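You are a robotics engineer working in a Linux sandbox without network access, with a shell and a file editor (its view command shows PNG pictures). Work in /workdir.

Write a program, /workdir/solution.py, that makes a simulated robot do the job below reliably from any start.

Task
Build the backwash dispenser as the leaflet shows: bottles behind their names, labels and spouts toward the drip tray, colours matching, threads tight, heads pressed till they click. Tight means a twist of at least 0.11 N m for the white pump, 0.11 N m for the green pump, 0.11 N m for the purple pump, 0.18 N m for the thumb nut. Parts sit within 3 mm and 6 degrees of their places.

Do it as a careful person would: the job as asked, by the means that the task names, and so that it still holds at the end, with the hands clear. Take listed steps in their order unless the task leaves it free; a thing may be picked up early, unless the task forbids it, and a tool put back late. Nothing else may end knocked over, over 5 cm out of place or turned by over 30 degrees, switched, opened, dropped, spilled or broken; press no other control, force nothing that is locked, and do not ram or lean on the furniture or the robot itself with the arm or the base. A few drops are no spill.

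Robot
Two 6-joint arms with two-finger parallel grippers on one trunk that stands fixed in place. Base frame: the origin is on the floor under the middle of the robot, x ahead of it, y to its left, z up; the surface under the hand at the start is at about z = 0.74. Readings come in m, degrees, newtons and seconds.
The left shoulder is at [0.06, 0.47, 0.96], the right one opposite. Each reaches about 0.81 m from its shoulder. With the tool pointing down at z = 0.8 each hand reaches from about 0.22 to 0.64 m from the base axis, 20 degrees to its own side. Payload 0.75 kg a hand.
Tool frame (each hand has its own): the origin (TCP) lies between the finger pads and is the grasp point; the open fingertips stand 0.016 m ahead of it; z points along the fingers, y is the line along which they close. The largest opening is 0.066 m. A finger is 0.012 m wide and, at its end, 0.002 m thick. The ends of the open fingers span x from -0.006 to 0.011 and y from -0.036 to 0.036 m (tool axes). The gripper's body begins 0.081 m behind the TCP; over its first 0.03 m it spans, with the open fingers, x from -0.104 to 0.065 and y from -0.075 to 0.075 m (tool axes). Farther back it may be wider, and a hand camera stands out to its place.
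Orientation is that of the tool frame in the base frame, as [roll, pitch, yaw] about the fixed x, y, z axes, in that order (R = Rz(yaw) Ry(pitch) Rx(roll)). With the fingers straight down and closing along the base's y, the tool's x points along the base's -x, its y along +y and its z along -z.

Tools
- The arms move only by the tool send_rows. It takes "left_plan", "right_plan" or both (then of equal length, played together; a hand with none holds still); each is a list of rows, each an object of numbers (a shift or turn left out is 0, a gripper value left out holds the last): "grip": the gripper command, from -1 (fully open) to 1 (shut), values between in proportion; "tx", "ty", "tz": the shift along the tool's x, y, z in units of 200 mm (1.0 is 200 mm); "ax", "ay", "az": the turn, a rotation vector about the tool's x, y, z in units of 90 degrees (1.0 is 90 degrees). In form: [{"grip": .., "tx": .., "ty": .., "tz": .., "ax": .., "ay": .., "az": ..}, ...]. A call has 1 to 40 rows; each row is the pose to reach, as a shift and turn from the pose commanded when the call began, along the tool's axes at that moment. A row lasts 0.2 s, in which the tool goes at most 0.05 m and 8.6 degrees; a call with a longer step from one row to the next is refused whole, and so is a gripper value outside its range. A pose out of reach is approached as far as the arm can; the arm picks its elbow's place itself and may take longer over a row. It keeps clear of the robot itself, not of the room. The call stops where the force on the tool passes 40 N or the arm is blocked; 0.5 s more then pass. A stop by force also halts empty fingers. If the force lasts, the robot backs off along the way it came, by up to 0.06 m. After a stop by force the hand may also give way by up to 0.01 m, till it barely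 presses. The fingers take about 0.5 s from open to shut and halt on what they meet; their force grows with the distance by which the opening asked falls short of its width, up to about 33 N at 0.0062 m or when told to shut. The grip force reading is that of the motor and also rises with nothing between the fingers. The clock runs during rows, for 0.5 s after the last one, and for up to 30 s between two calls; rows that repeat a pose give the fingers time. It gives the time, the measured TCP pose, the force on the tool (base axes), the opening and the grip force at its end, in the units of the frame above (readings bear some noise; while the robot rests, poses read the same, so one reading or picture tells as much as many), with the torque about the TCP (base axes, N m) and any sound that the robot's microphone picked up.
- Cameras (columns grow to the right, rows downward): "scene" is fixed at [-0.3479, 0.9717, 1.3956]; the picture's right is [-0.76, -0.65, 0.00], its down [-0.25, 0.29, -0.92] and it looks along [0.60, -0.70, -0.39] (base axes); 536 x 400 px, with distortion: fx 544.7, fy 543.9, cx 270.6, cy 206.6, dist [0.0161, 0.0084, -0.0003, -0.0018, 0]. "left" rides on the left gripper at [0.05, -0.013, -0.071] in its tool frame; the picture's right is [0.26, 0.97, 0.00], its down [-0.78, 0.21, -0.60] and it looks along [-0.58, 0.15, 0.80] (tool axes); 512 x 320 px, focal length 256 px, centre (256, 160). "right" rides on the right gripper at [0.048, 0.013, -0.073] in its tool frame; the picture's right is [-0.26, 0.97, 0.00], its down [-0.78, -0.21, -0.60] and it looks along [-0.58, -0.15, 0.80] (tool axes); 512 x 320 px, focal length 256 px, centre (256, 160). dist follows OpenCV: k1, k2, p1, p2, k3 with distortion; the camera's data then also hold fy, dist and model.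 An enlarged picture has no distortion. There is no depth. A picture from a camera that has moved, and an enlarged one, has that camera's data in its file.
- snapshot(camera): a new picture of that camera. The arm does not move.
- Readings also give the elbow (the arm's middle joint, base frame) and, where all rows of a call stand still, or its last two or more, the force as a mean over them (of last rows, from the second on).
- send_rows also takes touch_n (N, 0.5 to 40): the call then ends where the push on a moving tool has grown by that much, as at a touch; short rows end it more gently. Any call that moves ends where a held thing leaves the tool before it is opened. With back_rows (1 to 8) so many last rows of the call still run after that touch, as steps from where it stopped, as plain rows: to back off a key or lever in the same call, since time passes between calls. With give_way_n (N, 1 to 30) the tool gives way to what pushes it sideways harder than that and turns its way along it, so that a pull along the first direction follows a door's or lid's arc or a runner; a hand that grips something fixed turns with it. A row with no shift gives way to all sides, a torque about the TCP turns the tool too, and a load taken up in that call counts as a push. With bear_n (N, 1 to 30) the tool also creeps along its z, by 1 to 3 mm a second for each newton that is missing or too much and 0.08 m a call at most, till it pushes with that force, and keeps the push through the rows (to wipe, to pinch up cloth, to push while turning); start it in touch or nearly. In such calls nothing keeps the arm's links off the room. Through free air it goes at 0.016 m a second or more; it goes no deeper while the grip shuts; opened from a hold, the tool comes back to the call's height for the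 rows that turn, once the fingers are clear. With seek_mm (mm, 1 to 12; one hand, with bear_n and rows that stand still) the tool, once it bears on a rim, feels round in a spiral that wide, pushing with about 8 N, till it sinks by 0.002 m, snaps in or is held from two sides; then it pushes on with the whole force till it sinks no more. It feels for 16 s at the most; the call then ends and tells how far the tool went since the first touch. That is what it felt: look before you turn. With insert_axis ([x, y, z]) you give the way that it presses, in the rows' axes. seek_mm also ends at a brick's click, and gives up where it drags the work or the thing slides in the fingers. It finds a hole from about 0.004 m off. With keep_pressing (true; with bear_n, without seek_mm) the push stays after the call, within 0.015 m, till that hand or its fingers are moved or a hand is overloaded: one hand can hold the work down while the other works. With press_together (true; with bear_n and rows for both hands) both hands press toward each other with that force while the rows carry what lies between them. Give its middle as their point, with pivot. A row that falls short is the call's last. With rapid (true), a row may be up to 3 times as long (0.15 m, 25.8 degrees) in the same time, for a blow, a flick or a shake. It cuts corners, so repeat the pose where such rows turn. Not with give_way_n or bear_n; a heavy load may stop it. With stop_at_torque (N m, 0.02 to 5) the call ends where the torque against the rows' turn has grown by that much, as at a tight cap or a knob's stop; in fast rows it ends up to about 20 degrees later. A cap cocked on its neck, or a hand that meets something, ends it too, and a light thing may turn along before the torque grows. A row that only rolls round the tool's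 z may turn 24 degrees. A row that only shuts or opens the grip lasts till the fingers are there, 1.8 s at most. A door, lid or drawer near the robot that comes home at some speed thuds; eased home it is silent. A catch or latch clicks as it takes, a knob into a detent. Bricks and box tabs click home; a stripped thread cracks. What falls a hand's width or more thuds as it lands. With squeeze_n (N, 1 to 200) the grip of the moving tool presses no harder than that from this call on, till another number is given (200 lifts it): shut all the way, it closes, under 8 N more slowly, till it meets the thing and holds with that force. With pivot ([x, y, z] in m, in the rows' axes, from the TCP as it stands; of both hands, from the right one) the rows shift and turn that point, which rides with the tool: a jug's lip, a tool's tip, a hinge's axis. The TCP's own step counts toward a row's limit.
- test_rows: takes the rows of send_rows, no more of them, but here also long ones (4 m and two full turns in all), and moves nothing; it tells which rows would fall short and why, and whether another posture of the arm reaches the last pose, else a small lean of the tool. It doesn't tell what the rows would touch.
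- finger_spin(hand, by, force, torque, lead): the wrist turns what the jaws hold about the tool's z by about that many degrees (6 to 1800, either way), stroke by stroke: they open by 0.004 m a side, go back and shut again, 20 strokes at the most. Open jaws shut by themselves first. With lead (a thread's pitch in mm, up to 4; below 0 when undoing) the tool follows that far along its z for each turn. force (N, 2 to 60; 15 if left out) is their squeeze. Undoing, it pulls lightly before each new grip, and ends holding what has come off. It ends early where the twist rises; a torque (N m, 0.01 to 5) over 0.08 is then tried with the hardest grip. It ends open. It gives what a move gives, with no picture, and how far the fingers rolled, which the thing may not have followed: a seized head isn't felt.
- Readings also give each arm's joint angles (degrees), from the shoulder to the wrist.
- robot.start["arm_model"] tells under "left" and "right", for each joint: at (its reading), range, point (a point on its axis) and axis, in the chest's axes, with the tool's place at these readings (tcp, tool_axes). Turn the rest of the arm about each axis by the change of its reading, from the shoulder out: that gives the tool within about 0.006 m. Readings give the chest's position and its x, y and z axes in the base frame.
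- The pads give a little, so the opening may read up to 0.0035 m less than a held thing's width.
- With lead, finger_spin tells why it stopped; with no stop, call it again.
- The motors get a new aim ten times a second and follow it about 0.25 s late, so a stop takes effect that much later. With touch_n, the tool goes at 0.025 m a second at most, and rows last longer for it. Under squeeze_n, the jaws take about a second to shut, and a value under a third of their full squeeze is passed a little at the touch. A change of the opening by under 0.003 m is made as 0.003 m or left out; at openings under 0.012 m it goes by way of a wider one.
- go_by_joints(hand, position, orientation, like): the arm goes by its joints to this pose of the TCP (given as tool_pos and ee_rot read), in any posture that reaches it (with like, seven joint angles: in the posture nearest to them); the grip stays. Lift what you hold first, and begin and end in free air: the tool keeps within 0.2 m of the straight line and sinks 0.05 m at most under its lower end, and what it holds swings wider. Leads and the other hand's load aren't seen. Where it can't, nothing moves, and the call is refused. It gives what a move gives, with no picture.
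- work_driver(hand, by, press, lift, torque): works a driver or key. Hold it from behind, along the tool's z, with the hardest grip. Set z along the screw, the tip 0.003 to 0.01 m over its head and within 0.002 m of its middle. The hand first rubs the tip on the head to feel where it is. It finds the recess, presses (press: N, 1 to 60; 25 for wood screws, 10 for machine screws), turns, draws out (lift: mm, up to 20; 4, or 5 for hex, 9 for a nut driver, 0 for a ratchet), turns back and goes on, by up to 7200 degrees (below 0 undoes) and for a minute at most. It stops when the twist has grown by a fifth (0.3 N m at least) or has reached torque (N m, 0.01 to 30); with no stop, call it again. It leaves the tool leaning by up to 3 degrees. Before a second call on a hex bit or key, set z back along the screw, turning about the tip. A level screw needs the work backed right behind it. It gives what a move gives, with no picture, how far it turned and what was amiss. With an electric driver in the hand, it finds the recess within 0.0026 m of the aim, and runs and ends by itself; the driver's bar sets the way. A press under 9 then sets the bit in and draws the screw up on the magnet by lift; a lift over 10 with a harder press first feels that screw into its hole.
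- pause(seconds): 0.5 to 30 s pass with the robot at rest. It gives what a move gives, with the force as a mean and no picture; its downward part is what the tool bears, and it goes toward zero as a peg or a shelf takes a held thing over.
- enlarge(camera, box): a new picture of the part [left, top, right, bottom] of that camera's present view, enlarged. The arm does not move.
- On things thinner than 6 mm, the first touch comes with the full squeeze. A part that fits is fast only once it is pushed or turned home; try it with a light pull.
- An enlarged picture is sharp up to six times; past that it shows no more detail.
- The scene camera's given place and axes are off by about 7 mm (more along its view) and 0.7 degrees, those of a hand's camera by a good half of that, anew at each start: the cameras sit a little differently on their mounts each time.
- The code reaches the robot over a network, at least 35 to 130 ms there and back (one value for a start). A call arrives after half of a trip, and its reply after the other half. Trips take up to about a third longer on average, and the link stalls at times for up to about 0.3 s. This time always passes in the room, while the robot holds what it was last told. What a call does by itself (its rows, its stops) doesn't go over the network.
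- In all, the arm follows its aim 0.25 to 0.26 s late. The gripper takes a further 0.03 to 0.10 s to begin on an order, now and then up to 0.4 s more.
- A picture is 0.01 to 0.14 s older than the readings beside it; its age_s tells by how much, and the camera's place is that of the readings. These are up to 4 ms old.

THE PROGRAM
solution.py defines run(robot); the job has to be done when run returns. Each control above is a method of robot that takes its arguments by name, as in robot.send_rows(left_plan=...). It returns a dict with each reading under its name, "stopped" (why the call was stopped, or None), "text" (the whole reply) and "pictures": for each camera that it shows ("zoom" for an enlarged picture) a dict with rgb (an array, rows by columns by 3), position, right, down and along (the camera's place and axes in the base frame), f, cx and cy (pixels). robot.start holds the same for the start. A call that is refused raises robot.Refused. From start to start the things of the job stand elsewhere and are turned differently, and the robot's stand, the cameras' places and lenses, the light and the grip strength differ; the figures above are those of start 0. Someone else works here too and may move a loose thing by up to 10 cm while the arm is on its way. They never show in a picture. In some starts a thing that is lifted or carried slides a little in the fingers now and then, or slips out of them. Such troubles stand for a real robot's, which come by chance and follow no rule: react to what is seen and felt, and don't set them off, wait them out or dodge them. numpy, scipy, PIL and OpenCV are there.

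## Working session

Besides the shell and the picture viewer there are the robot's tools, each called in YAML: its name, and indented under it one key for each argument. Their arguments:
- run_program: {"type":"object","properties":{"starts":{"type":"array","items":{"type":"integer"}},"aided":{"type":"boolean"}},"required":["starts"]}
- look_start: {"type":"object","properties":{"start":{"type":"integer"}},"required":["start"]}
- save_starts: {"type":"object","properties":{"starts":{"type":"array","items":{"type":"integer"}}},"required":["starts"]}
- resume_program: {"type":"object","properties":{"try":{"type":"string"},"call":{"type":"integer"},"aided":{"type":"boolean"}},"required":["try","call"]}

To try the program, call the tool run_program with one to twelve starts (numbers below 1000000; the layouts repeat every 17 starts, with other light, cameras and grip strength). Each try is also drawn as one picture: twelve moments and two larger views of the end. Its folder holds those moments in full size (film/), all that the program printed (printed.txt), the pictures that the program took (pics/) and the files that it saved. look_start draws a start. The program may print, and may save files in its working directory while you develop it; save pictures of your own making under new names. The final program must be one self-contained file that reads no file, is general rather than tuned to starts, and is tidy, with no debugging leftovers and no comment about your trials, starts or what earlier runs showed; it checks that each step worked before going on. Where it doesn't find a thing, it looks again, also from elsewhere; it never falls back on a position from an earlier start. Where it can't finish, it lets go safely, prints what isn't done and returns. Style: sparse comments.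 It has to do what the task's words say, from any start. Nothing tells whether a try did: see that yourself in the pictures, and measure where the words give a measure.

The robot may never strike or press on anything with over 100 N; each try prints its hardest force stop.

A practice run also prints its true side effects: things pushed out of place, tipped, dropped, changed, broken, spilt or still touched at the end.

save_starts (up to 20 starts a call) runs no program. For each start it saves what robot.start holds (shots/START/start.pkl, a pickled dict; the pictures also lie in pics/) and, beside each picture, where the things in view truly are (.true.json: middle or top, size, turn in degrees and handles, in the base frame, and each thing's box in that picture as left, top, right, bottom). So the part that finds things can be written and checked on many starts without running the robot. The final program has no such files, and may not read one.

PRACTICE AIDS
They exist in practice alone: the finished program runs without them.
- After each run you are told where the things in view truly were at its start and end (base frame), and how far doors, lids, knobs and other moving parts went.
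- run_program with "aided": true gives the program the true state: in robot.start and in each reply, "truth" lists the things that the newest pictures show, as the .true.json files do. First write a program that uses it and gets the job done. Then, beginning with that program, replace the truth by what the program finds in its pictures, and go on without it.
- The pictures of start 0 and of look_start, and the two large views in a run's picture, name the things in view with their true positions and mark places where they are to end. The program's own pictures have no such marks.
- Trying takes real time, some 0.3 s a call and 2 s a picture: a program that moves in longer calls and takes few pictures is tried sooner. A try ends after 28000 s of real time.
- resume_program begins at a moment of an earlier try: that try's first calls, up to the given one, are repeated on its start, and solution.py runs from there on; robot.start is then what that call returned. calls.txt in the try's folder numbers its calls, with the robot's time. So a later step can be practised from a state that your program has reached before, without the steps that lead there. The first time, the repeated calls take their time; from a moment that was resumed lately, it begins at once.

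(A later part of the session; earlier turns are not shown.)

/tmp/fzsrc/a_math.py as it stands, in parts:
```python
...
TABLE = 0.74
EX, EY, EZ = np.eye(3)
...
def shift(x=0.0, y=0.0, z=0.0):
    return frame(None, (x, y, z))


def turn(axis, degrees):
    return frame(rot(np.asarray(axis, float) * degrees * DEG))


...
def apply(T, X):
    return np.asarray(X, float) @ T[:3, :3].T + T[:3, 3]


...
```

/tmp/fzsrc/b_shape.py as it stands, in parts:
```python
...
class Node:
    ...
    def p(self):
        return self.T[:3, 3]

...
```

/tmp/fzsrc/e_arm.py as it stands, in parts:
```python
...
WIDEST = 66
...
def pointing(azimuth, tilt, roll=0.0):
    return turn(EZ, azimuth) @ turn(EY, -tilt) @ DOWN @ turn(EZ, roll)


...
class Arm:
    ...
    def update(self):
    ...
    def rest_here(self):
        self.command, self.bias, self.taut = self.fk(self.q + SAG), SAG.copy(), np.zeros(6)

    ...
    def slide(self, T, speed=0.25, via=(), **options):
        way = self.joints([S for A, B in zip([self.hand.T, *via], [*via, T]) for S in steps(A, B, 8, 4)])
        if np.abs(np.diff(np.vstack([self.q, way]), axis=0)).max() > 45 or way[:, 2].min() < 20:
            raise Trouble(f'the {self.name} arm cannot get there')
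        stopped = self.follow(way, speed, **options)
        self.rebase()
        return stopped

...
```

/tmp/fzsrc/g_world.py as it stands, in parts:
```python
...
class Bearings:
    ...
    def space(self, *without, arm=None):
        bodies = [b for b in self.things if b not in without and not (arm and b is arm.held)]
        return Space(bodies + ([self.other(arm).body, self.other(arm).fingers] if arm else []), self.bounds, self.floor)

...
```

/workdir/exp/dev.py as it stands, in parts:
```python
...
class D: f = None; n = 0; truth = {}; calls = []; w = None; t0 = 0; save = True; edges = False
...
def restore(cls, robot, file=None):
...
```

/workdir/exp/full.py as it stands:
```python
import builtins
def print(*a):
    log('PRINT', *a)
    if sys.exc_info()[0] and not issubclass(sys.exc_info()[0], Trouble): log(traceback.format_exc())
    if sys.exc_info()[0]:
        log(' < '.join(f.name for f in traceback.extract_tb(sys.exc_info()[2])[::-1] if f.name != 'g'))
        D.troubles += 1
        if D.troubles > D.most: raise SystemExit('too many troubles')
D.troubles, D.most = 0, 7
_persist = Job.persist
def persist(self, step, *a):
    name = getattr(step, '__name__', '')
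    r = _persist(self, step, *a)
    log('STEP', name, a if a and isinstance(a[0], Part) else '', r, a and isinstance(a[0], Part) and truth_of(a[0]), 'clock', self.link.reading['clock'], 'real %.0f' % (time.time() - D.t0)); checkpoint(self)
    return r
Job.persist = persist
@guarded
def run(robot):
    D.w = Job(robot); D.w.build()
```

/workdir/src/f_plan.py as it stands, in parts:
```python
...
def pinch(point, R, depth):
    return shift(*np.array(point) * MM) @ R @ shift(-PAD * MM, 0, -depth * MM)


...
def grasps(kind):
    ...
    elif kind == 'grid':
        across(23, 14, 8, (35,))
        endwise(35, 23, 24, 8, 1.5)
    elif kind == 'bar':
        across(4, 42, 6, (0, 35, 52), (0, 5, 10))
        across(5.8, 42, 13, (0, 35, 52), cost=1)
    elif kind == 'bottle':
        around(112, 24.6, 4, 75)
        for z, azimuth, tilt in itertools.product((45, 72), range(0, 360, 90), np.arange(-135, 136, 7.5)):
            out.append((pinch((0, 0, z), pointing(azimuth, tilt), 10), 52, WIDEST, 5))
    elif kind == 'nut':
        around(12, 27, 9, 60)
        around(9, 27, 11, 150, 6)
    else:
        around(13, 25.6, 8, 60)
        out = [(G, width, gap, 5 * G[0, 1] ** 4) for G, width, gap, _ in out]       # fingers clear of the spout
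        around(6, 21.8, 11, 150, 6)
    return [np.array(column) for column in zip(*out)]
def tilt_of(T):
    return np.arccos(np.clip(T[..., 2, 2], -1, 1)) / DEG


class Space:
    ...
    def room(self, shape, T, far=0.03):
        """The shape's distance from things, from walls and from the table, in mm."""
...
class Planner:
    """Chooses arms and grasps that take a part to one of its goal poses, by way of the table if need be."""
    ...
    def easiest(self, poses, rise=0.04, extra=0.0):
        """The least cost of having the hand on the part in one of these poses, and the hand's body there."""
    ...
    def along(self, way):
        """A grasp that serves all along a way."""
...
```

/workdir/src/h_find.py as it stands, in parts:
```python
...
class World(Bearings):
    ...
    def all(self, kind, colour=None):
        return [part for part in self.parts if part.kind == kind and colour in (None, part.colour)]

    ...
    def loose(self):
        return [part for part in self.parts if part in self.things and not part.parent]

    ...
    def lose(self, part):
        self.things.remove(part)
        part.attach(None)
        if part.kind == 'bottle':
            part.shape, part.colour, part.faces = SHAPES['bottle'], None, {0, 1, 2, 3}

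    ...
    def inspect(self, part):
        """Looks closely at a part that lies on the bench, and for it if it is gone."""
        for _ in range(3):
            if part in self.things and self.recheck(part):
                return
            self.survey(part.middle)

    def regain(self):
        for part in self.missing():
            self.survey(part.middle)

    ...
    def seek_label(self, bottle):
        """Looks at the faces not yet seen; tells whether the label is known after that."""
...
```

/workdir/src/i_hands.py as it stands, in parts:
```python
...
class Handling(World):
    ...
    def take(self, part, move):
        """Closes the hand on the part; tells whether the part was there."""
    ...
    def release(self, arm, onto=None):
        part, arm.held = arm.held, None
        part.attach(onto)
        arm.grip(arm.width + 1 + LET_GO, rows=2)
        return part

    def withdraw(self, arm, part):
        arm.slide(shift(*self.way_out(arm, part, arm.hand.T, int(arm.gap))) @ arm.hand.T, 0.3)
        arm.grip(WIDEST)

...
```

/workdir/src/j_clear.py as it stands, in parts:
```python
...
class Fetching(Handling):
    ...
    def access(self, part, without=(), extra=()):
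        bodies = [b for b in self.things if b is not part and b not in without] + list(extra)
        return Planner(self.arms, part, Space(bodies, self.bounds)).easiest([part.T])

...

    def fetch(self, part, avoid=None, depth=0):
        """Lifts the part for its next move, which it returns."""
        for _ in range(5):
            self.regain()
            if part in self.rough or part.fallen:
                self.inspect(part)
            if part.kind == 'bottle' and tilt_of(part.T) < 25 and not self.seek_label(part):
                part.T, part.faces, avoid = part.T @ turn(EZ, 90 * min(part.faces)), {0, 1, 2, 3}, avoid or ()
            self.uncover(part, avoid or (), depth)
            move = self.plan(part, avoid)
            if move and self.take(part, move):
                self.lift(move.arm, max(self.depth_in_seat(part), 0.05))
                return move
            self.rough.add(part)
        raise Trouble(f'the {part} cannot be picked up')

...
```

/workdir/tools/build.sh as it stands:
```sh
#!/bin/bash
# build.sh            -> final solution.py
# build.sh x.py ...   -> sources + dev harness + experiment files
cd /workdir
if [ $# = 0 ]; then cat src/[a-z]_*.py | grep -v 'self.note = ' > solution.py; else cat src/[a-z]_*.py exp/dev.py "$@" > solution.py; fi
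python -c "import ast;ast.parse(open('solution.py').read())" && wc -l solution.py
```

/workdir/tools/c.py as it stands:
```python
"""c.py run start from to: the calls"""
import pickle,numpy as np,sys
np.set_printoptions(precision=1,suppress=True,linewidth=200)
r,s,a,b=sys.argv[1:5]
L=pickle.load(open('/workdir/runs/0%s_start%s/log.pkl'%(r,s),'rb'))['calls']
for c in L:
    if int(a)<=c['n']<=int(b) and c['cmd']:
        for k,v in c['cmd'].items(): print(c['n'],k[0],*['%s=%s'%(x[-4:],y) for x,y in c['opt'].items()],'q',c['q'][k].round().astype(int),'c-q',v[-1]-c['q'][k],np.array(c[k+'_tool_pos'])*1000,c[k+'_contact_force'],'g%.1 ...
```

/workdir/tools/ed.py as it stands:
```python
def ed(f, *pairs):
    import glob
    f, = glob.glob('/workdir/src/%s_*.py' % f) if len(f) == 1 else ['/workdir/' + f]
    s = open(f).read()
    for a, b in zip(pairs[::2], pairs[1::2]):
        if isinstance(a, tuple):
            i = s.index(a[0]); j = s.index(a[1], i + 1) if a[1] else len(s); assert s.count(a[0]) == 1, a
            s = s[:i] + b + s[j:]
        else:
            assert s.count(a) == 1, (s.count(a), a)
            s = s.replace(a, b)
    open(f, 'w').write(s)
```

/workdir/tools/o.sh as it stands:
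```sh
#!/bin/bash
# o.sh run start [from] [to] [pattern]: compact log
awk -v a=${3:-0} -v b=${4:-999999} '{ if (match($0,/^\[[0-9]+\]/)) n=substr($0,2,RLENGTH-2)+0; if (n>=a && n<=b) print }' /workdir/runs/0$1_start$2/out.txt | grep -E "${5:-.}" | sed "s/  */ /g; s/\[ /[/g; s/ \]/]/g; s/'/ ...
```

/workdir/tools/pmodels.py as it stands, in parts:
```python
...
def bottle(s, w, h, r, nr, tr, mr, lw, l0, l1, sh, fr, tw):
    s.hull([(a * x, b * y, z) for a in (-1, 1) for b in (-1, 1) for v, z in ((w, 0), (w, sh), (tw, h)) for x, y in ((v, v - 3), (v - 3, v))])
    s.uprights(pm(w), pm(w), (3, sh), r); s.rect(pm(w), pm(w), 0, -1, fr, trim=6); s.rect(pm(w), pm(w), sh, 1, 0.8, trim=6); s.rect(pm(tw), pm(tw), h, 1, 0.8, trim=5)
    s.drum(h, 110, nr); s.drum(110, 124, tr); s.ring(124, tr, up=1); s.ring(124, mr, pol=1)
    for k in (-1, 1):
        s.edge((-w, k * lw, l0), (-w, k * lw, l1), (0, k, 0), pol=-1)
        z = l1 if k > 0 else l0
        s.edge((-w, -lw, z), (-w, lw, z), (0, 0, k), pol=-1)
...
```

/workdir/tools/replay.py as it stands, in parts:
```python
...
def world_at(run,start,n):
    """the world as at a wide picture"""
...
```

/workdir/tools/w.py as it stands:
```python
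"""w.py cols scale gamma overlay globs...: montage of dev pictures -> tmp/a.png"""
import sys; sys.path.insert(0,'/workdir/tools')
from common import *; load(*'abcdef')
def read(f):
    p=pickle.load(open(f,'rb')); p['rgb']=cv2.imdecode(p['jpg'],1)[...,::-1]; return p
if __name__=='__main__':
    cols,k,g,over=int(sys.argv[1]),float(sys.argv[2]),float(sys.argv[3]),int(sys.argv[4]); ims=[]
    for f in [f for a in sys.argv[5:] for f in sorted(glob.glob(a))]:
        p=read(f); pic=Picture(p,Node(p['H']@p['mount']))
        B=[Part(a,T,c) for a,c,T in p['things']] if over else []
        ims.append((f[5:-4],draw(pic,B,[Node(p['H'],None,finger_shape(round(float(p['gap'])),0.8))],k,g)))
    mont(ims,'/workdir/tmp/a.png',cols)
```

```bash
cd /workdir && cat > tmp/ed52.py <<'EOF'
from ed import ed
ed('f', """itertools.product((45, 72), range(0, 360, 90), np.arange(-135, 136, 7.5)):
            out.append((pinch((0, 0, z), pointing(azimuth, tilt), 10), 52, WIDEST, 5))""",
"""itertools.product((12, 45, 72), range(0, 360, 90), np.arange(-135, 136, 7.5)):
            cost = 5 if z > 12 else np.inf      # by its foot it is only dragged
            out.append((pinch((0, 0, z), pointing(azimuth, tilt), 10), 52, WIDEST, cost))""")
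ed('j', """    def fetch(self, part, avoid=None, depth=0):""", '''    def draw_in(self, bottle):
        """Drags a bottle that has fallen out of reach nearer."""
        planner, best = Planner(self.arms, bottle, self.space(bottle)), (np.inf, None)
        raised, lower = shift(z=TABLE + 0.08 - bottle.p[2]) @ bottle.T, shift(z=-0.025)
        for bearing, length in itertools.product(range(-60, 61, 15), (0.05, 0.08)):
            step = apply(turn(EZ, bearing), -length * EX)
            way = [shift(*share * step) @ raised for share in (0, 0.5, 1)]
            if min(planner.space.room(bottle.shape, T)[0] for T in way) > 5 and (move := planner.along([bottle.T] + way)):
                cost = move.cost + min(planner.easiest([lower @ move.goal])[0], 40) + 100 * step[0]
                best = min(best, (cost, move), key=lambda b: b[0])
        move = best[1]
        if move and self.take(bottle, move):
            *via, end = [T @ move.grasp for T in (raised, move.goal, lower @ move.goal)]
            move.arm.slide(end, 0.12, via, free=False)
            self.withdraw(move.arm, self.release(move.arm))
            self.lose(bottle)
            self.regain()
            self.inspect(bottle)

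    def fetch(self, part, avoid=None, depth=0):''',
"""            if part.kind == 'bottle' and tilt_of(part.T) < 25 and not self.seek_label(part):""",
"""            if part.kind == 'bottle' and tilt_of(part.T) > 45 and self.access(part, self.loose())[0] > 20:
                self.draw_in(part)
            if part.kind == 'bottle' and tilt_of(part.T) < 25 and not self.seek_label(part):""")
EOF
PYTHONPATH=tools python tmp/ed52.py && cat > exp/r158.py <<'EOF'
@guarded
def run(robot):
    w = restore(Job, robot, '/workdir/runs/038_start158/state00378.pkl'); D.n = 391
    w.link.reading.update({k: v for k, v in robot.start.items() if k != 'pictures'})
    for a in w.arms: a.update(); a.rest_here()
    w.parked = [w.arms[1]]
    b, = w.all('bottle', 'purple'); b.T = shift(0.55, 0.015, 0.8); b.fallen = True; w.lose(b)
    w.persist(w.install, b)
EOF
tools/build.sh exp/spies.py exp/full.py exp/r158.py; sed -n 392,396p runs/038_start158/calls.txt | cut -c1-200; head -3 runs/038_start158/calls.txt | cut -c1-200; cat src/k_fit.py
```

```text
2975 solution.py
392 504.6 s send_rows
393 504.7 s snapshot
394 505.1 s enlarge
395 507.9 s send_rows
396 508.0 s snapshot
1 2.5 s send_rows
2 4.9 s send_rows
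3 5.7 s go_by_joints


# ---------------------------------------------------------------- fitting parts

# How far over its seat a part meets the rim and is past it (mm), and how nearly square it has to be (degrees).
ENTRY = dict(tray=(6.3, 4.6, (0.6, 1.2, 0.4)), grid=(14, 8, (0.7, 1.5, 0.3)), bottle=(9.5, 4.5, (1, 1, 1)),
             bar=(28, 8, (0.5, 1.2, 0.2)), nut=(12, 10, (1, 1, 5)), pump=(14, 10.5, (1, 1, 5)), head=(11, 9, (1, 1, 1)))
BENEATH = dict(grid='tray', pump='bottle', head='pump')
# For threaded parts: height, width and depth of the grasp (mm), the squeeze to tighten with and the twist asked for.
THREADED = dict(nut=(12, 27, 9, 200, 0.18), pump=(12, 33.4, 8, 25, 0.11))
DRAG = 0.09     # N m that the joints' friction adds to a twist


class Fitting(Fetching):
    def off(self, part, goal=None):
        """How far the part is from a pose, else from its place, in that pose's axes, in mm and degrees."""
        offsets = [twist(inv(T) @ part.T) / margins(1, 1) for T in (self.goals(part) if goal is None else [goal])]
        return min(offsets, key=lambda d: abs(d[5]))

    def seated(self, part, height=2.0, turned=5.1):
        return (np.abs(self.off(part)) < (2.9, 2.9, height, 4, 4, turned)).all()

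    def seat(self, part, goal):
        """The part's goal as a node that rides on what the part is to sit on."""
        base = self.all(BENEATH[part.kind], part.colour)[0] if part.kind in BENEATH else self.stand
        play = (0, 0) if base is self.stand else (base.p - self.place(base)[:3, 3])[:2]
        return Node(inv(base.T) @ shift(*play) @ goal, base)

    def over(self, arm, seat, height):
        return self.carrying(arm, shift(z=height * MM) @ seat.T)

    def oversee(self, arm, part, seat):
        """Measures a part at its seat with the other camera in a new place; tells whether it showed."""
        for _ in range(2):
            self.watch(arm, np.vstack([apply(T, part.shape.corners * (1.2, 1.1, 1)) for T in (part.T, shift(z=0.02) @ seat.T)]))
            if self.sight(arm, part, seat) > 0.6:
                return True
        return False

    def dip(self, arm, pump, seat):
        """Lowers a pump's tube through the bottle's neck."""
        tip = -0.1 * EZ
        for _ in range(5):
            for _ in range(3):
                arm.settle(self.over(arm, seat, 122), margins((1.5, 1.5, 4), 2), apply(arm.load, tip), 2)
                self.sight(arm, pump, seat)
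                if norm(apply(inv(seat.T) @ pump.T, tip)[:2]) < 3 * MM:
                    break
            arm.slide(self.over(arm, seat, 96), 0.1, free=False)
            self.sight(arm, pump, seat)
            if self.off(pump, seat.T)[2] < 106 and norm(apply(inv(seat.T) @ pump.T, tip)[:2]) < 9 * MM:
                arm.slide(self.over(arm, seat, 55), 0.15)
                return self.sight(arm, pump, seat)
            arm.slide(shift(z=0.025) @ arm.hand.T, 0.15)
        raise Trouble(f'the tube of the {pump} does not go in')

    def enter(self, arm, part, seat):
        """Lowers the held part past the rim of its seat."""
        entry, inside, degrees = ENTRY[part.kind]
        scale, ends = margins((0.7, 0.7, 2), degrees), np.outer(pm(part.shape.hi[1]), EY)
        for attempt in range(6):
            arm.slide(self.over(arm, seat, entry + 9), 0.12)
            self.sight(arm, part, seat)
            H, point = self.over(arm, seat, 0), arm.load[:3, 3]
            for radius in (1.6, 2.2 + 0.3 * attempt):
                if not arm.sink(H, scale, point) and self.off(part, seat.T)[2] > (inside if part.kind in SMALL else 2):
                    arm.wiggle(H, point, 3, radius, 0.4)
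            shown = self.sight(arm, part, seat) > 0.55
            heights = apply(inv(seat.T) @ part.T, ends * (part.kind not in SMALL))[:, 2] / MM
            if shown and heights.max() < inside and norm(self.off(part, seat.T)[:2]) < 4.5:
                return
            if part.kind in ('tray', 'grid') and np.ptp(heights) > 3:
                seat.rel = seat.rel @ shift(*1.2 * MM * unit(ends[heights.argmin()]))
            arm.slide(self.over(arm, seat, entry + 16), 0.12)
            if attempt % 2:
                self.oversee(arm, part, seat)
        raise Trouble(f'the {part} does not go in')

    def lodged(self, part):
        return self.seated(part, ENTRY[part.kind][1], 45) if part.kind in SMALL else self.seated(part)

    def examine(self, part):
        """Looks afresh whether a part that is near its seat lies in it."""
        part.attach(None)
        arm, _ = self.view(part)
        goal = min(self.goals(part), key=lambda T: abs(self.off(part, T)[5]))
        part.fallen = not (self.find_stand(arm) and self.oversee(arm, part, self.seat(part, goal)) and self.lodged(part))
        part.attach(None if part.fallen else self.stand)
        return not part.fallen

    def install(self, part):
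        if part.fallen and self.depth_in_seat(part) and part in self.things and self.examine(part):
            return
        arm, goal = self.bring(part)
        seat = self.seat(part, goal)
        if not self.oversee(arm, part, seat):
            raise Trouble(f'the {part} does not show in the fingers')
        if part.kind == 'pump':
            self.dip(arm, part, seat)
        self.link.heard = ''
        self.enter(arm, part, seat)
        if part.kind in THREADED:
            H = arm.hand.T
            self.swing(arm, shift(z=-2 * MM) @ H, part.p, 0, self.arc(arm, H, part, self.space(part, arm=arm), 4)[0], free=False)
        if part.kind == 'head':
            self.press(arm, self.carrying(arm, seat.T), arm.load[:3, 3], (16, 24))
        arm.relax()
        self.withdraw(arm, self.release(arm, self.stand))
        part.fallen = False
        if not (self.sight(arm, part, seat) > 0.6 and self.lodged(part)) and not self.examine(part):
            raise Trouble(f'the {part} does not sit right')

    def clicked(self):
        return 'snap' in self.link.heard or 'click' in self.link.heard

    def press(self, arm, H, point, forces):
        for force in forces:
            if not self.clicked():
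                arm.wiggle(H, point, force, rows=5)

    def push_home(self, head):
        """Presses a head that has not clicked yet with the shut fingers."""
        if not self.clicked():
            arm, G, arc = self.wrench(self.all('pump', head.colour)[0])
            H = shift(*head.p) @ pinch((0, 0, 23), turn(EZ, -arc / 2) @ frame(G), 16)
            self.reach_for(arm, head, H, 0)
            arm.settle(H, margins(1.5, 3), tries=2)
            self.press(arm, H, (PAD * MM, 0, 16 * MM), (22, 30, 38))
            arm.slide(shift(z=0.03) @ H)
            arm.grip(WIDEST)
            self.find_hand(arm, {head: spread((0.5, 0.5, 5), 1)}, 9)
        if not self.clicked():
            raise Trouble(f'the {head} does not click')

    def aim(self, head):
        """Turns a head that is home till its spout points to the tray."""
        for _ in range(3):
            if abs(self.off(head)[5]) < 2.5:
                return
            move = Planner(self.arms, head, self.space(head)).direct(head.T, self.goals(head), 0)
            if not move:
                break
            arm, seat = move.arm, self.seat(head, move.goal)
            self.reach_for(arm, head, head.T @ move.grasp, move.gap)
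            arm.settle(head.T @ move.grasp, margins(1.2, 1.5), tries=4)
            arm.grip(0, 15)
            self.oversee(arm, head, seat)
            for _ in range(3):
                if abs(self.off(head)[5]) > 1:
                    self.swing(arm, arm.hand.T, head.p, 0, -self.off(head)[5], 0.25, free=False)
                    self.sight(arm, head, seat)
            arm.grip(move.gap, rows=2)
            self.withdraw(arm, head)
            self.sight(arm, head, seat)
        if abs(self.off(head)[5]) > 5:
            raise Trouble(f'the spout of the {head} points aside')

    def arc(self, arm, H, part, space, limit):
        """How far the hand can go round the part from H, clockwise and the other way."""
        turns = np.arange(-75, 76, 5)
        poses = [about(part.p, turn(EZ, a)) @ H for a in turns]
        Q = arm.joints(poses)
        ends = []
        for step in (-1, 1):
            k = len(turns) // 2
            while (0 <= k + step < len(turns) and strain(Q[k + step]) < limit and np.abs(Q[k + step] - Q[k]).max() < 15
                   and space.hand_room(arm, poses[k + step], int(THREADED[part.kind][1] + LET_GO)) > 2.5):
                k += step
            ends.append(turns[k])
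        return ends

    def swing(self, arm, H, axis, start, end, speed=1.0, **options):
        turns = np.linspace(start, end, int(abs(end - start) / 4) + 2)[1:]
        return arm.follow(arm.joints([about(axis, turn(EZ, a)) @ H for a in turns]), speed, **options)

    def wrench(self, part):
        """The arm, the grasp and the length of the best stroke for turning the part."""
        z, _, depth = THREADED[part.kind][:3]
        space, best = self.space(part, *self.all('head', part.colour)), (0, None, None, 0)
        for arm, lean, aside in itertools.product(self.arms, range(0, 76, 5), (-30, 0, 30)):
            G = pinch((0, 0, z), pointing(heading(part.p - arm.shoulder) + aside, lean), depth)
            H = shift(*self.place(part)[:3, 3]) @ G
            for limit in (1.5, 3, 5) if strain(arm.joints(H)) < 4 else ():
                lo, hi = self.arc(arm, H, part, space, limit)
                merit = (hi - lo) ** 0.5 / (1 + (lean / 80) ** 2 + limit / 12)
                best = max(best, (merit, arm, turn(EZ, hi) @ G, hi - lo), key=lambda b: b[0])
        if best[3] < 15:
            raise Trouble(f'there is no room to turn the {part}')
        return best[1:]

    def screw(self, part):
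        """Runs the part down its thread with a light grip, then tightens it with a firm one."""
        arm, G, arc = self.wrench(part)
        _, width, _, squeeze, torque = THREADED[part.kind]
        gap, turned, twists = int(width + LET_GO), 0, [0, 0]

        def stroke(squeeze, length, speed, **options):
            self.find_hand(arm, {part: spread((0.2, 0.2, 1), 0.01)})
            H = shift(*part.p) @ G
            if not arm.settle(H, margins(1.5, 2), tries=2):
                arm.sink(H, margins(1.5, 2), (0, 0, 0), patience=2)
            arm.grip(0, squeeze)
            if abs(arm.gap - width) > 4:
                raise Trouble(f'the fingers miss the {part}')
            stopped = self.swing(arm, shift(z=-MM) @ H, part.p, 0, -min(length, arc), speed, free=False, **options)
            went, felt = yaw_of(arm.hand.T @ inv(H)), arm.torque[2] - DRAG
            arm.grip(gap)
            self.swing(arm, H, part.p, went, 0)
            return 'torque' in (stopped or ''), felt
        self.reach_for(arm, part, shift(*part.p) @ G, gap)
        while sorted(twists)[-2] < torque and len(twists) < 14 and turned < 4000:
            turned += arc
            if stroke(10, arc, 1, stop_at_torque=0.08)[0]:
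                # A stop would jolt the part backward, so firm strokes run on till the fingers slide.
                for _ in range(4):
                    if sorted(twists)[-2] < torque:
                        twists.append(stroke(squeeze, 25, 0.25)[1])
        self.withdraw(arm, part)
        if max(twists) < torque / 2:
            raise Trouble(f'the {part} does not get tight')
        if max(twists) < torque:
            print(f'Not done: the fingers slide on the {part} at {max(twists):.2f} N m.')
        if not self.seated(part, 1.5):
            self.oversee(arm, part, self.seat(part, self.place(part)))
        if not self.seated(part):
            raise Trouble(f'the {part} is tight but not down')
```

resume_program:
  try: "038_start158"
  call: 391
  aided: true

```text
start 158: the program ran to its end; ended at 586 s after 55 calls; force stops 0; side effects: none; picture: runs/039_start158/film.png
truly, at the start (base frame, m): shampoo refill bottle middle [0.489, 0.361, 0.802], turned -104.0 degrees; conditioner refill bottle middle [0.412, 0.49, 0.802], turned -46.0 degrees; toner refill bottle middle [0.504, 0.281, 0.802], turned -77.0 degrees; locking bar middle [0.627, 0.368, 0.758], turned -90.0 degrees; drip tray middle [0.339, -0.11, 0.749], turned -80.0 degrees; drip grid middle [0.346, 0.184, 0.755], turned -99.0 degrees; white pump middle [0.656, -0.515, 0.755], turned -65.0 degrees; white pump head middle [0.414, -0.29, 0.749], turned -56.0 degrees; green pump middle [0.645, 0.09, 0.755], turned 112.0 degrees; green pump head middle [0.485, -0.429, 0.749], turned 4.0 degrees; purple pump middle [0.408, -0.001, 0.755], turned 93.0 degrees; purple pump head middle [0.553, -0.152, 0.749], turned -85.0 degrees; thumb nut middle [0.42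, -0.209, 0.748], turned -56.0 degrees; thumb nut middle [0.364, -0.398, 0.748], turned 87.0 degrees; dispenser stand middle [0.537, 0.038, 0.804], turned -88.0 degrees; pump holder middle [0.627, -0.303, 0.796], turned -83.0 degrees
truly, at the end (base frame, m): shampoo refill bottle middle [0.489, 0.361, 0.802], turned -104.0 degrees; conditioner refill bottle middle [0.412, 0.49, 0.802], turned -46.0 degrees; toner refill bottle middle [0.637, -0.022, 0.774], turned 162.0 degrees; locking bar middle [0.627, 0.368, 0.758], turned -90.0 degrees; drip tray middle [0.495, 0.035, 0.761], turned -87.0 degrees; drip grid middle [0.496, 0.034, 0.771], turned -87.0 degrees; white pump middle [0.656, -0.515, 0.755], turned -65.0 degrees; white pump head middle [0.414, -0.29, 0.749], turned -56.0 degrees; green pump middle [0.359, 0.417, 0.752], turned 118.0 degrees; green pump head middle [0.485, -0.429, 0.749], turned 4.0 degrees; purple pump middle [0.408, -0.001, 0.755], turned 93.0 degrees; purple pump head middle [0.553, -0.152, 0.749], turned -85.0 degrees; thumb nut middle [0.42, -0.209, 0.748], turned -56.0 degrees; thumb nut middle [0.364, -0.398, 0.748], turned 87.0 degrees; dispenser stand middle [0.52, 0.036, 0.804], turned -87.0 degrees; leaflet middle [0.821, 0.035, 0.873], turned -92.0 degrees
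```

```bash
cd /workdir && W=190 tools/o.sh 39 158 0 9999 | head -50
```

```text
[395] discover (left, 393, [purple bottle])
[399] discover (left, 397, [])
[402] recheck (True, purple bottle, False, [584.5 -3.4 792.1] yaw 162.1 tilt 106.5)
[402] PRINT Trouble: the purple bottle is out of reach.
[402] in_the_way < uncover < fetch < bring < install < attempt
[405] recheck (True, purple bottle, False, [668.9 -29.6 765.6] yaw 162.6 tilt 71.8)
[405] plan ==== purple bottle left cost 4.1 relay grasp [1.7 0. 117.] yaw 180.0 tilt 157.5 lean 49/22 q [-49. 58. 60. 52. 30. 106.] [-59. 29. 92. 22. 63. -105.]
[407] track (True, purple bottle, 0.63 43, [1.9 0.95 -2.23] mm [0.84 1.28 -0.34] deg, [0.01 -0.01 -0.24] mm [0. 0. -0.] deg)
[409] track (True, purple bottle, 0.63 44, [1.99 2.14 1.05] mm [1.26 -2.25 -0.05] deg, [0.04 -0.03 -0.01] mm [0. 0.01 -0.] deg)
[416] take (False, purple bottle, gap 65.6 of 24.6, [-0.87 3.34 -54.27] mm [-0.26 0.26 0.17] deg)
[419] recheck (True, purple bottle, False, [584.1 -2.3 792.4] yaw 163.7 tilt 107.2)
[419] PRINT Trouble: the purple bottle is out of reach.
[419] in_the_way < uncover < fetch < bring < install < attempt
[422] recheck (True, purple bottle, False, [583.8 -1.7 790.] yaw 161.7 tilt 106.3)
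[422] PRINT Trouble: the purple bottle is out of reach.
[422] in_the_way < uncover < fetch < bring < install < attempt
[425] recheck (True, purple bottle, False, [670.3 -30.4 764.8] yaw 164.6 tilt 72.8)
[425] plan ==== purple bottle left cost 4.2 relay grasp [1.7 0. 117.] yaw 180.0 tilt 157.5 lean 50/22 q [-49. 58. 61. 55. 29. 103.] [-59. 29. 92. 22. 63. -105.]
[427] track (True, purple bottle, 0.65 44, [0.8 1.33 -0.53] mm [0.7 1.31 -0.87] deg, [-0.02 -0.03 -0.11] mm [0.01 -0. -0.] deg)
[429] track (True, purple bottle, 0.62 44, [2.58 1.25 1.11] mm [0.95 -3. 0.05] deg, [0.05 -0.02 -0.19] mm [0. 0.01 -0.] deg)
[434] take (False, purple bottle, gap 65.6 of 24.6, [-1.33 1.42 -54.07] mm [-0.09 0.39 -0.15] deg)
[437] recheck (True, purple bottle, False, [582.6 -3.2 793.5] yaw 72.6 tilt 107.9)
[437] PRINT Trouble: the purple bottle is out of reach.
[437] in_the_way < uncover < fetch < bring < install < attempt
[440] recheck (True, purple bottle, False, [584.3 -3.4 791.8] yaw 72.0 tilt 106.6)
[440] PRINT Trouble: the purple bottle is out of reach.
[440] in_the_way < uncover < fetch < bring < install < attempt
[443] recheck (True, purple bottle, False, [584.4 -2.7 792.1] yaw 72.5 tilt 106.3)
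[443] PRINT Trouble: the purple bottle is out of reach.
[443] in_the_way < uncover < fetch < bring < install < attempt
[446] recheck (True, purple bottle, False, [585.2 -1.8 792.2] yaw 71.9 tilt 106.6)
[446] PRINT Trouble: the purple bottle is out of reach.
[446] in_the_way < uncover < fetch < bring < install < attempt
[446] STEP install (purple bottle,) False ([0.637, -0.022, 0.774], [0.731, 0.818], 162.0, 107) clock 585.9 real 71
[446] checkpoint 446
[446] end: real 71 s, cpu 31 s, clock None
```

```bash
cd /workdir && python tools/c.py 39 158 405 417; cat tmp/m49.py; cat > tmp/m52.py <<'EOF'
exec(open('/workdir/tools/replay.py').read())
w,arm=world_at(38,158,399)
bottle=[x for x in w.all('bottle') if x.colour=='purple'][0]
planner=Planner(w.arms,bottle,w.space(bottle))
print(planner.G.shape, np.isinf(planner.cost).sum(), planner.along([bottle.T]) and planner.along([bottle.T]).cost)
for h in (0.065,0.07,0.08):
  raised=shift(z=TABLE+h-bottle.p[2])@bottle.T
  m=planner.along([bottle.T,raised]); print(h, m and m.cost)
  for bearing,length in itertools.product(range(-60,61,30),(0.05,0.08)):
    step=apply(turn(EZ,bearing),-length*EX); way=[shift(*s*step)@raised for s in (0,.5,1)]
    m=planner.along([bottle.T]+way)
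    print(bearing,length,[round(planner.space.room(bottle.shape,T)[0]) for T in way], m and round(m.cost,1), round(planner.easiest([shift(z=-.025)@way[-1]])[0],1))
EOF
python tmp/m52.py;  python tools/w.py 2 1 1.3 0 runs/039_start158/p00404w.pkl runs/039_start158/p00405z.pkl runs/039_start158/p00424w.pkl runs/039_start158/p00425z.pkl
```

```text
406 l plan=7 q [-52  47  74  59  31  97] c-q [ 0.6 -1.7  1.  -1.4 -1.1  1.1] [525.8  23.4 833. ] [2.3, -5.0, -3.0] g65.9  
408 l plan=8 q [-50  52  69  60  28  98] c-q [ 0.3  0.5 -1.  -0.3 -0.3 -0.1] [547.4  21.  807.9] [-3.0, 4.3, 1.9] g41.9  
410 l plan=7 q [-48  57  61  49  28 109] c-q [ 0.3  0.1 -0.4 -0.8 -0.6  1.5] [567.2  15.9 794. ] [-4.5, 5.3, 1.5] g41.9  
411 l plan=1 q [-48  58  60  48  27 111] c-q [ 0.2 -0.3  0.4  1.  -0.4 -0.7] [566.9  12.1 793.9] [-4.8, 3.9, 1.9] g41.9  
412 l plan=1 q [-48  58  59  47  28 112] c-q [ 0.3 -0.5  0.7  0.7 -0.6 -0.4] [567.7  13.1 793.7] [-5.0, 5.0, 1.8] g41.9  
413 l plan=1 ze_n=200 q [-48  58  59  47  28 112] c-q [ 0.3 -0.5  0.7  0.7 -0.6 -0.4] [567.8  13.1 793.6] [-4.0, 3.8, 1.7] g0.0  
414 l plan=1 ze_n=200 q [-48  58  59  47  28 112] c-q [ 0.3 -0.5  0.7  0.7 -0.6 -0.4] [567.8  13.1 793.6] [-3.6, 4.5, 1.9] g41.6  
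415 l plan=9 q [-50  47  74  55  28 102] c-q [-0.3 -2.1  1.6  1.1 -0.5 -1.1] [527.7  24.3 829.1] [3.5, -5.3, -3.0] g41.6  
416 l plan=1 ze_n=200 q [-50  47  75  56  27 101] c-q [-0.2 -1.3  0.2 -1.  -0.5  0.6] [526.9  24.5 829.4] [3.7, -3.8, -1.8] g65.6  
417 l plan=7 q [-57  53  69  93  48  88] c-q [-0.3  0.3 -0.7  0.5 -0.1 -0.8] [538.3   8.7 864.9] [-3.5, 4.7, 1.7] g65.6  
exec(open('/workdir/tmp/m48.py').read().split("if __name__")[0])
def recheck(run,start,n,kind,near,fallen=True,show=True):
    w,arm=world_at(run,start,n); d='/workdir/runs/%03d_start%d/'%(run,start); Z=read(d+'p%05dz.pkl'%(n+1))
    arm.enlarge=lambda *a:[Picture(Z,arm.camera)]
    p=min(w.all(kind),key=lambda b:norm(b.middle[:2]-near)); p.fallen=fallen; w.rough=set(); ims=[]
    lk=Job.likeness
    def l(wide,part,fit):
        r=lk(w,wide,part,fit)
        if show: print('   ',(part.middle*1000).round(),part.T[:3,2].round(2),'score %.2f seen %.1f like %.2f'%(fit.score(part),fit.seen.get(part,0),r)); ims.append(('%.2f'%r,draw(Picture(Z,arm.camera),[part],[],1,.8)))
        return r
    w.likeness=l; w.view=lambda part:(arm,arm.picture()); r=w.recheck(p); print(n,r,(p.middle*1000).round(),p.T[:3,2].round(2)); return ims
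if __name__=='__main__':
    ims=recheck(36,142,581,'nut',(.296,0))+recheck(36,142,599,'nut',(.337,-.12))+recheck(36,142,563,'nut',(.314,-.36))
    mont(ims,'/workdir/tmp/a.png',3)Traceback (most recent call last):
  File "/workdir/tmp/m52.py", line 5, in <module>
    print(planner.G.shape, np.isinf(planner.cost).sum(), planner.along([bottle.T]) and planner.along([bottle.T]).cost)
                                                         ~~~~~~~~~~~~~^^^^^^^^^^^^
  File "/workdir/src/f_plan.py", line 309, in along
    bound[np.abs(np.diff(arm.joints(np.array(way)[:, None] @ self.G), axis=0)).max((0, 2)) > 60] = np.inf
          ~~~~~~~~~~~~~~~~~~~~~~~~~~~~~~~~~~~~~~~~~~~~~~~~~~~~~~~~~~~~~~~~~~~~~~~~^^^^^^^^
    return umr_maximum(a, axis, None, out, keepdims, initial, where)
ValueError: zero-size array to reduction operation maximum which has no identity
```

View /workdir/tmp/a.png

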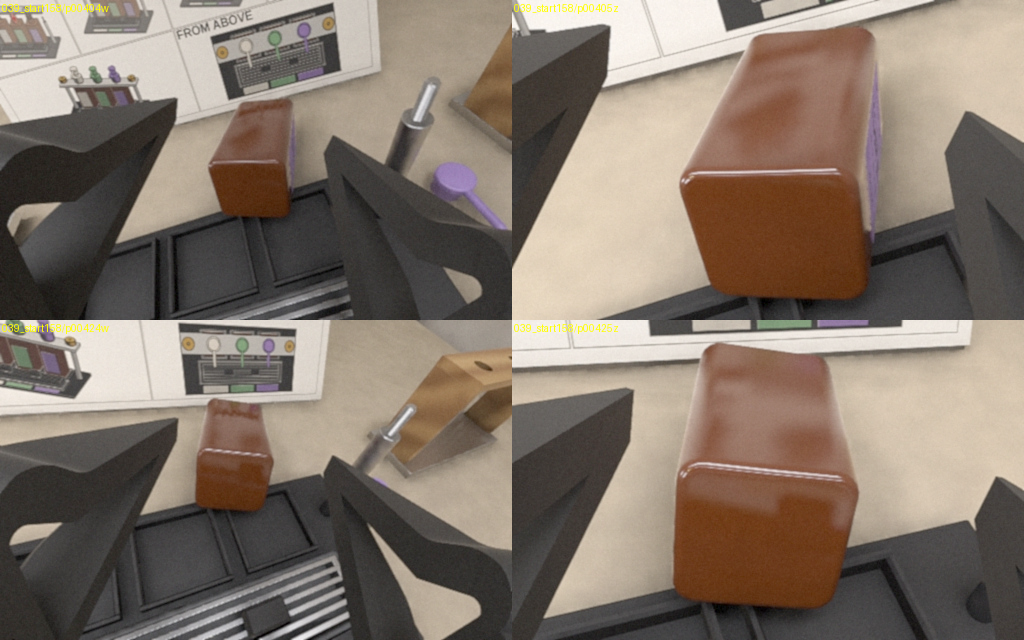

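```bash
cd /workdir && sed -i 's/planner.along(\[bottle.T\])/planner.along([bottle.T]*2)/g' tmp/m52.py && python tmp/m52.py
```

```text
(1160, 4, 4) 108 None
0.065 None
-60 0.05 [13, 9, 5] None inf
-60 0.08 [13, 6, 1] None 8.8
-30 0.05 [13, 6, -1] None inf
-30 0.08 [13, 2, -7] None 10.4
0 0.05 [13, 6, -3] None inf
0 0.08 [13, 0, -10] None inf
30 0.05 [13, 6, -1] None inf
30 0.08 [13, 1, -7] None inf
60 0.05 [13, 7, 6] None inf
60 0.08 [13, 6, -20] None inf
0.07 None
-60 0.05 [18, 13, 10] None inf
-60 0.08 [18, 10, 6] None 7.8
-30 0.05 [18, 11, 4] None inf
-30 0.08 [18, 7, -2] None 8.6
0 0.05 [18, 10, 1] None inf
0 0.08 [18, 4, -6] None inf
30 0.05 [18, 10, 4] None inf
30 0.08 [18, 6, -2] None inf
60 0.05 [18, 12, 9] None inf
60 0.08 [18, 11, -17] None inf
0.08 None
-60 0.05 [27, 22, 19] None inf
-60 0.08 [27, 20, 15] None 7.5
-30 0.05 [27, 20, 13] None inf
-30 0.08 [27, 16, 7] None 7.4
0 0.05 [27, 18, 11] None inf
0 0.08 [27, 14, 4] None inf
30 0.05 [27, 18, 13] None inf
30 0.08 [27, 15, -1] None inf
60 0.05 [27, 21, 9] None inf
60 0.08 [27, 19, -20] None inf
```

```bash
cd /workdir && cat > tmp/ed53.py <<'EOF'
from ed import ed
ed('f', """itertools.product((12, 45, 72), range(0, 360, 90), np.arange(-135, 136, 7.5)):
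            cost = 5 if z > 12 else np.inf      # by its foot it is only dragged
            out.append((pinch((0, 0, z), pointing(azimuth, tilt), 10), 52, WIDEST, cost))""",
"""itertools.product((45, 72), range(0, 360, 90), np.arange(-135, 136, 7.5)):
            out.append((pinch((0, 0, z), pointing(azimuth, tilt), 10), 52, WIDEST, 5))
        for azimuth, tilt in itertools.product(range(0, 360, 90), range(90, 271, 5)):      # only to drag it by its foot
            out.append((pinch((0, 0, 12), pointing(azimuth, tilt), 10), 52, WIDEST, np.inf))""")
EOF
PYTHONPATH=tools python tmp/ed53.py && python tmp/m52.py | tail -11
```

```text
0.08 4.507814574926233
-60 0.05 [27, 22, 19] 4.5 inf
-60 0.08 [27, 20, 15] 4.5 7.5
-30 0.05 [27, 20, 13] 4.5 inf
-30 0.08 [27, 16, 7] 4.5 7.4
0 0.05 [27, 18, 11] 4.5 inf
0 0.08 [27, 14, 4] 4.5 inf
30 0.05 [27, 18, 13] 4.5 inf
30 0.08 [27, 15, -1] 4.5 inf
60 0.05 [27, 21, 9] 17.2 inf
60 0.08 [27, 19, -20] None inf
```

```bash
cd /workdir && tools/build.sh exp/spies.py exp/full.py exp/r158.py
```

```text
2976 solution.py
```

resume_program:
  try: "038_start158"
  call: 391
  aided: true

```text
start 158: the program ran to its end; ended at 798 s after 169 calls; force stops 0; side effects: none; picture: runs/040_start158/film.png
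truly, at the start (base frame, m): shampoo refill bottle middle [0.489, 0.361, 0.802], turned -104.0 degrees; conditioner refill bottle middle [0.412, 0.49, 0.802], turned -46.0 degrees; toner refill bottle middle [0.504, 0.281, 0.802], turned -77.0 degrees; locking bar middle [0.627, 0.368, 0.758], turned -90.0 degrees; drip tray middle [0.339, -0.11, 0.749], turned -80.0 degrees; drip grid middle [0.346, 0.184, 0.755], turned -99.0 degrees; white pump middle [0.656, -0.515, 0.755], turned -65.0 degrees; white pump head middle [0.414, -0.29, 0.749], turned -56.0 degrees; green pump middle [0.645, 0.09, 0.755], turned 112.0 degrees; green pump head middle [0.485, -0.429, 0.749], turned 4.0 degrees; purple pump middle [0.408, -0.001, 0.755], turned 93.0 degrees; purple pump head middle [0.553, -0.152, 0.749], turned -85.0 degrees; thumb nut middle [0.42, -0.209, 0.748], turned -56.0 degrees; thumb nut middle [0.364, -0.398, 0.748], turned 87.0 degrees; dispenser stand middle [0.537, 0.038, 0.804], turned -88.0 degrees; pump holder middle [0.627, -0.303, 0.796], turned -83.0 degrees
truly, at the end (base frame, m): shampoo refill bottle middle [0.489, 0.361, 0.802], turned -104.0 degrees; conditioner refill bottle middle [0.412, 0.49, 0.802], turned -46.0 degrees; toner refill bottle middle [0.559, -0.032, 0.814], turned -87.0 degrees; locking bar middle [0.627, 0.368, 0.758], turned -90.0 degrees; drip tray middle [0.495, 0.035, 0.761], turned -87.0 degrees; drip grid middle [0.495, 0.034, 0.771], turned -87.0 degrees; white pump head middle [0.414, -0.29, 0.749], turned -56.0 degrees; green pump middle [0.359, 0.417, 0.752], turned 118.0 degrees; purple pump middle [0.408, -0.001, 0.755], turned 93.0 degrees; purple pump head middle [0.553, -0.152, 0.749], turned -85.0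 degrees; thumb nut middle [0.42, -0.209, 0.748], turned -56.0 degrees; thumb nut middle [0.364, -0.398, 0.748], turned 87.0 degrees; dispenser stand middle [0.52, 0.036, 0.804], turned -87.0 degrees; leaflet middle [0.821, 0.035, 0.873], turned -92.0 degrees; pump holder middle [0.627, -0.303, 0.796], turned -83.0 degrees; bar rest middle [0.627, 0.368, 0.747], turned -90.0 degrees
```

```bash
cd /workdir && W=170 tools/o.sh 40 158 0 9999 | head -60
```

```text
[395] discover (left, 393, [purple bottle])
[400] discover (left, 397, [purple bottle])
[405] discover (left, 402, [purple bottle])
[408] discover (left, 407, [purple bottle])
[413] discover (left, 410, [purple bottle])
[417] discover (left, 415, [purple bottle])
[420] discover (left, 419, [purple bottle])
[424] discover (left, 422, [purple bottle])
[428] discover (left, 426, [purple bottle])
[432] discover (left, 430, [purple bottle])
[435] discover (left, 434, [purple bottle])
[437] discover (left, 437, [purple bottle])
[440] discover (right, 440, [purple bottle])
[444] discover (right, 442, [purple bottle])
[447] discover (right, 446, [])
[451] recheck (True, purple bottle, False, [582.9 -4.3 794.3] yaw 72.8 tilt 107.7)
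[454] track (True, purple bottle, 0.94 20, [2.46 -2.53 6.21] mm [-5.03 1.57 -1.14] deg, [-0.04 0. -0.03] mm [0. 0.01 0.] deg)
[456] track (True, purple bottle, 0.93 20, [-0.35 2.17 -1.31] mm [-0.29 0.73 0.21] deg, [0.04 -0.01 -0.03] mm [-0. 0. -0.] deg)
[458] take (True, purple bottle, gap 51.8 of 52.0, [0.14 -0.02 0.82] mm [-0.18 -0.02 0.03] deg)
[465] discover (left, 464, [])
[468] recheck (True, purple bottle, False, [511.9 37.5 795.] yaw 147.4 tilt 96.2)
[468] plan ==== purple bottle left cost 8.8 relay grasp [-5.8 0. 36.1] yaw 180.0 tilt 52.5 lean 31/38 q [-46. 57. 54. 18. 44. 142.] [-13. 30. 119. -58. 48. -42.]
[471] track (True, purple bottle, 0.95 25, [-2.36 3.17 2.58] mm [0.77 2.4 -1.27] deg, [-0.04 0. 0.12] mm [0. 0. 0.] deg)
[473] track (True, purple bottle, 0.91 26, [-0.39 0.33 -2.06] mm [0.1 0.05 3.] deg, [0. 0.02 0.27] mm [-0. 0. -0.] deg)
[475] take (True, purple bottle, gap 52.5 of 52.0, [2.4 -0.03 0.28] mm [-0.19 0.27 0.21] deg)
[477] measure (0.87 24, [1.33 -0.95 -0.89] mm [-1. 2.19 -0.4] deg, sd, [0.55 0.26 0.32] mm [1.15 0.87 0.96] deg, gap 52.5, ([-6.8, 7.3, -0.4]))
[479] measure (0.91 23, [0.27 -0.04 0.29] mm [-0.62 -0.35 -0.35] deg, sd, [0.6 0.27 0.32] mm [1.13 0.87 0.94] deg, gap 52.5, ([3.5, -4.6, -2.8]))
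[481] measure (0.94 24, [0.05 0.12 0.34] mm [-0.96 0.18 -0.63] deg, sd, [0.56 0.27 0.32] mm [1.16 0.81 0.96] deg, gap 52.2, ([-2. , 1.6, -2.8]))
[483] measure (0.94 24, [-0.08 0.2 0.01] mm [-0.93 -0.21 -0.7] deg, sd, [0.56 0.26 0.32] mm [1.14 0.82 0.95] deg, gap 52.2, ([3.3, -3.5, -1.8]))
[485] measure (0.94 23, [-0.04 0.17 0.05] mm [-0.56 0.08 -0.53] deg, sd, [0.56 0.26 0.32] mm [1.13 0.82 0.94] deg, gap 52.2, ([7.7, -8. , -0.1]))
[488] measure (0.95 24, [0.59 0.18 -0.32] mm [-0.47 0.35 -0.45] deg, sd, [0.54 0.28 0.29] mm [1.02 1.11 0.91] deg, gap 52.2, ([0.5, 0.4, 0.6]))
[496] recheck (True, purple bottle, False, [384.8 296.1 765.6] yaw 23.8 tilt 90.4)
[496] plan ==== purple bottle left cost 4.5 relay grasp [-5.3 0. 111.7] yaw -0.0 tilt 127.5 lean 38/52 q [-57. 44. 90. 26. 75. -145.] [-56. 52. 62. -58. 29. -110.]
[498] track (True, purple bottle, 0.94 50, [0.35 -1.43 -3.34] mm [-0.53 0.29 -1.15] deg, [-0.01 -0.01 0.03] mm [0. -0. 0.] deg)
[500] track (True, purple bottle, 0.89 38, [0.15 0.86 0.3] mm [0.51 -0.19 0.42] deg, [0.01 0. -0.19] mm [-0. -0. -0.] deg)
[502] take (True, purple bottle, gap 23.0 of 24.6, [0.83 -0.01 0.95] mm [-0.08 0.09 -0.07] deg)
[504] measure (0.93 21, [-0.2 -0. -2.76] mm [1.05 -3.45 0.32] deg, sd, [0.52 0.36 0.89] mm [1.23 0.3 1.36] deg, gap 23.0, ([2.1, -3.2, -3.]))
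[506] measure (0.81 25, [0.56 -0.03 -1.01] mm [0.13 0.65 -1.05] deg, sd, [0.61 0.42 0.88] mm [1.44 0.28 1.44] deg, gap 23.0, ([-0.7, 0.8, -2.1]))
[508] measure (0.84 25, [0. -0.06 0.24] mm [0.2 0.37 -0.06] deg, sd, [0.59 0.42 0.87] mm [1.53 0.3 1.36] deg, gap 23.0, ([-0.2, 0.5, -3.]))
[510] measure (0.80 26, [0.04 -0.03 0.18] mm [0.32 0.51 -0.13] deg, sd, [0.59 0.42 0.87] mm [1.49 0.28 1.37] deg, gap 23.0, ([-0.3, -0.1, -2.8]))
[512] measure (0.81 25, [-0.12 -0.1 0.12] mm [0.35 -0.24 0.26] deg, sd, [0.58 0.42 0.87] mm [1.45 0.27 1.29] deg, gap 23.0, ([-0.5, 0.5, -2.3]))
[514] measure (0.83 28, [0.01 0.39 1.82] mm [0.19 4.24 -0.52] deg, sd, [0.56 0.4 0.82] mm [1.23 0.27 1.23] deg, gap 23.0, ([4.1, -0.9, -2.5]))
[516] measure (0.84 25, [-0.13 0.14 0.2] mm [-0.23 -0.05 -0.49] deg, sd, [0.57 0.42 0.85] mm [1.43 0.26 1.3] deg, gap 23.0, ([-0.3, 0.7, -2.9]))
[523] plan ==== purple bottle left cost 3.8 direct grasp [-1.8 5. 111.7] yaw -70.0 tilt 127.5 lean 52/52 q [-20. 14. 137. -111. 37. -36.] [-38. 54. 56. -51. 31. -118.]
[525] track (True, purple bottle, 0.94 55, [0.13 3.79 -0.04] mm [0.04 0.03 -1.91] deg, [0.35 0. -1.69] mm [0.03 0.17 0.04] deg)
[527] track (True, purple bottle, 0.82 36, [-0.38 0.26 0.] mm [0. -0. -0.26] deg, [-0.01 -0. 0.08] mm [-0.01 0.01 -0.01] deg)
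[529] take (True, purple bottle, gap 23.4 of 24.6, [0.27 0.01 0.69] mm [0.06 -0.04 0.] deg)
[531] measure (0.85 23, [0.7 0.46 -0.58] mm [-0.17 0.27 0.4] deg, sd, [0.61 0.22 0.89] mm [1.04 0.42 1.14] deg, gap 23.4, ([-0.2, -0.3, -2.6]))
[533] measure (0.88 23, [0.25 0.09 -0.55] mm [0.06 -0.1 -0.66] deg, sd, [0.54 0.22 0.93] mm [0.97 0.41 1.26] deg, gap 23.4, ([-6.1, 5.6, -0.8]))
[535] find_stand (right, 0.87, [-0.25 1.11 -1.17] mm [0.04 0.16 -0.23] deg, [521.2 35.2 740.] yaw 2.7 tilt 0.0)
[538] measure (0.89 170, [-0.7 0.14 0.95] mm [0.15 -0.26 0.51] deg, sd, [0.14 0.15 0.13] mm [0.31 0.12 0.26] deg, gap 23.4, ([-7.2, 4.2, -0.6]))
[538] sight [-0.11 -3.34 56.36 0.34 0.61 0.06] sc 0.90 F [-7.2 4.2 -0.6] err [1. 0.1 0.4] tilt 0
[542] measure (0.93 172, [0.27 -0.15 -0.42] mm [0.17 -0.02 -0.01] deg, sd, [0.15 0.14 0.13] mm [0.28 0.12 0.24] deg, gap 23.4, ([0.1, -1. , 1.4]))
[542] sight [1.55 -1.53 20.79 -0.46 -0.34 0.19] sc 0.93 F [0.1 -1. 1.4] err [0.5 -0.2 -0.2] tilt 1
[550] sink True [-0.9 1. 0.4 0.3 0.4 0.1] [-3.9 2.8 0.9]
[550] sink True [-0.9 1. 0.4 0.3 0.4 0.1] [-3.9 2.8 0.9]
[553] measure (0.92 157, [0.26 -0.3 -0.29] mm [0.26 -0.06 0.15] deg, sd, [0.16 0.14 0.14] mm [0.52 0.15 0.38] deg, gap 23.4, ([-3.9, 2.8, 0.9]))
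[553] sight [-0.64 1.71 0.45 0.55 0.24 0.25] sc 0.92 F [-3.9 2.8 0.9] err [0.9 -0.1 0.4] tilt 0
[560] sight [0.82 1.62 0.26 0.67 -0.08 0.52] sc 0.87 F [6.1 -4. -1.1] err [1. 0.7 0.3] tilt 0
[560] STEP install (purple bottle,) True ([0.559, -0.032, 0.814], [0.752, 0.876], -87.0, 0) clock 797.3 real 256
```

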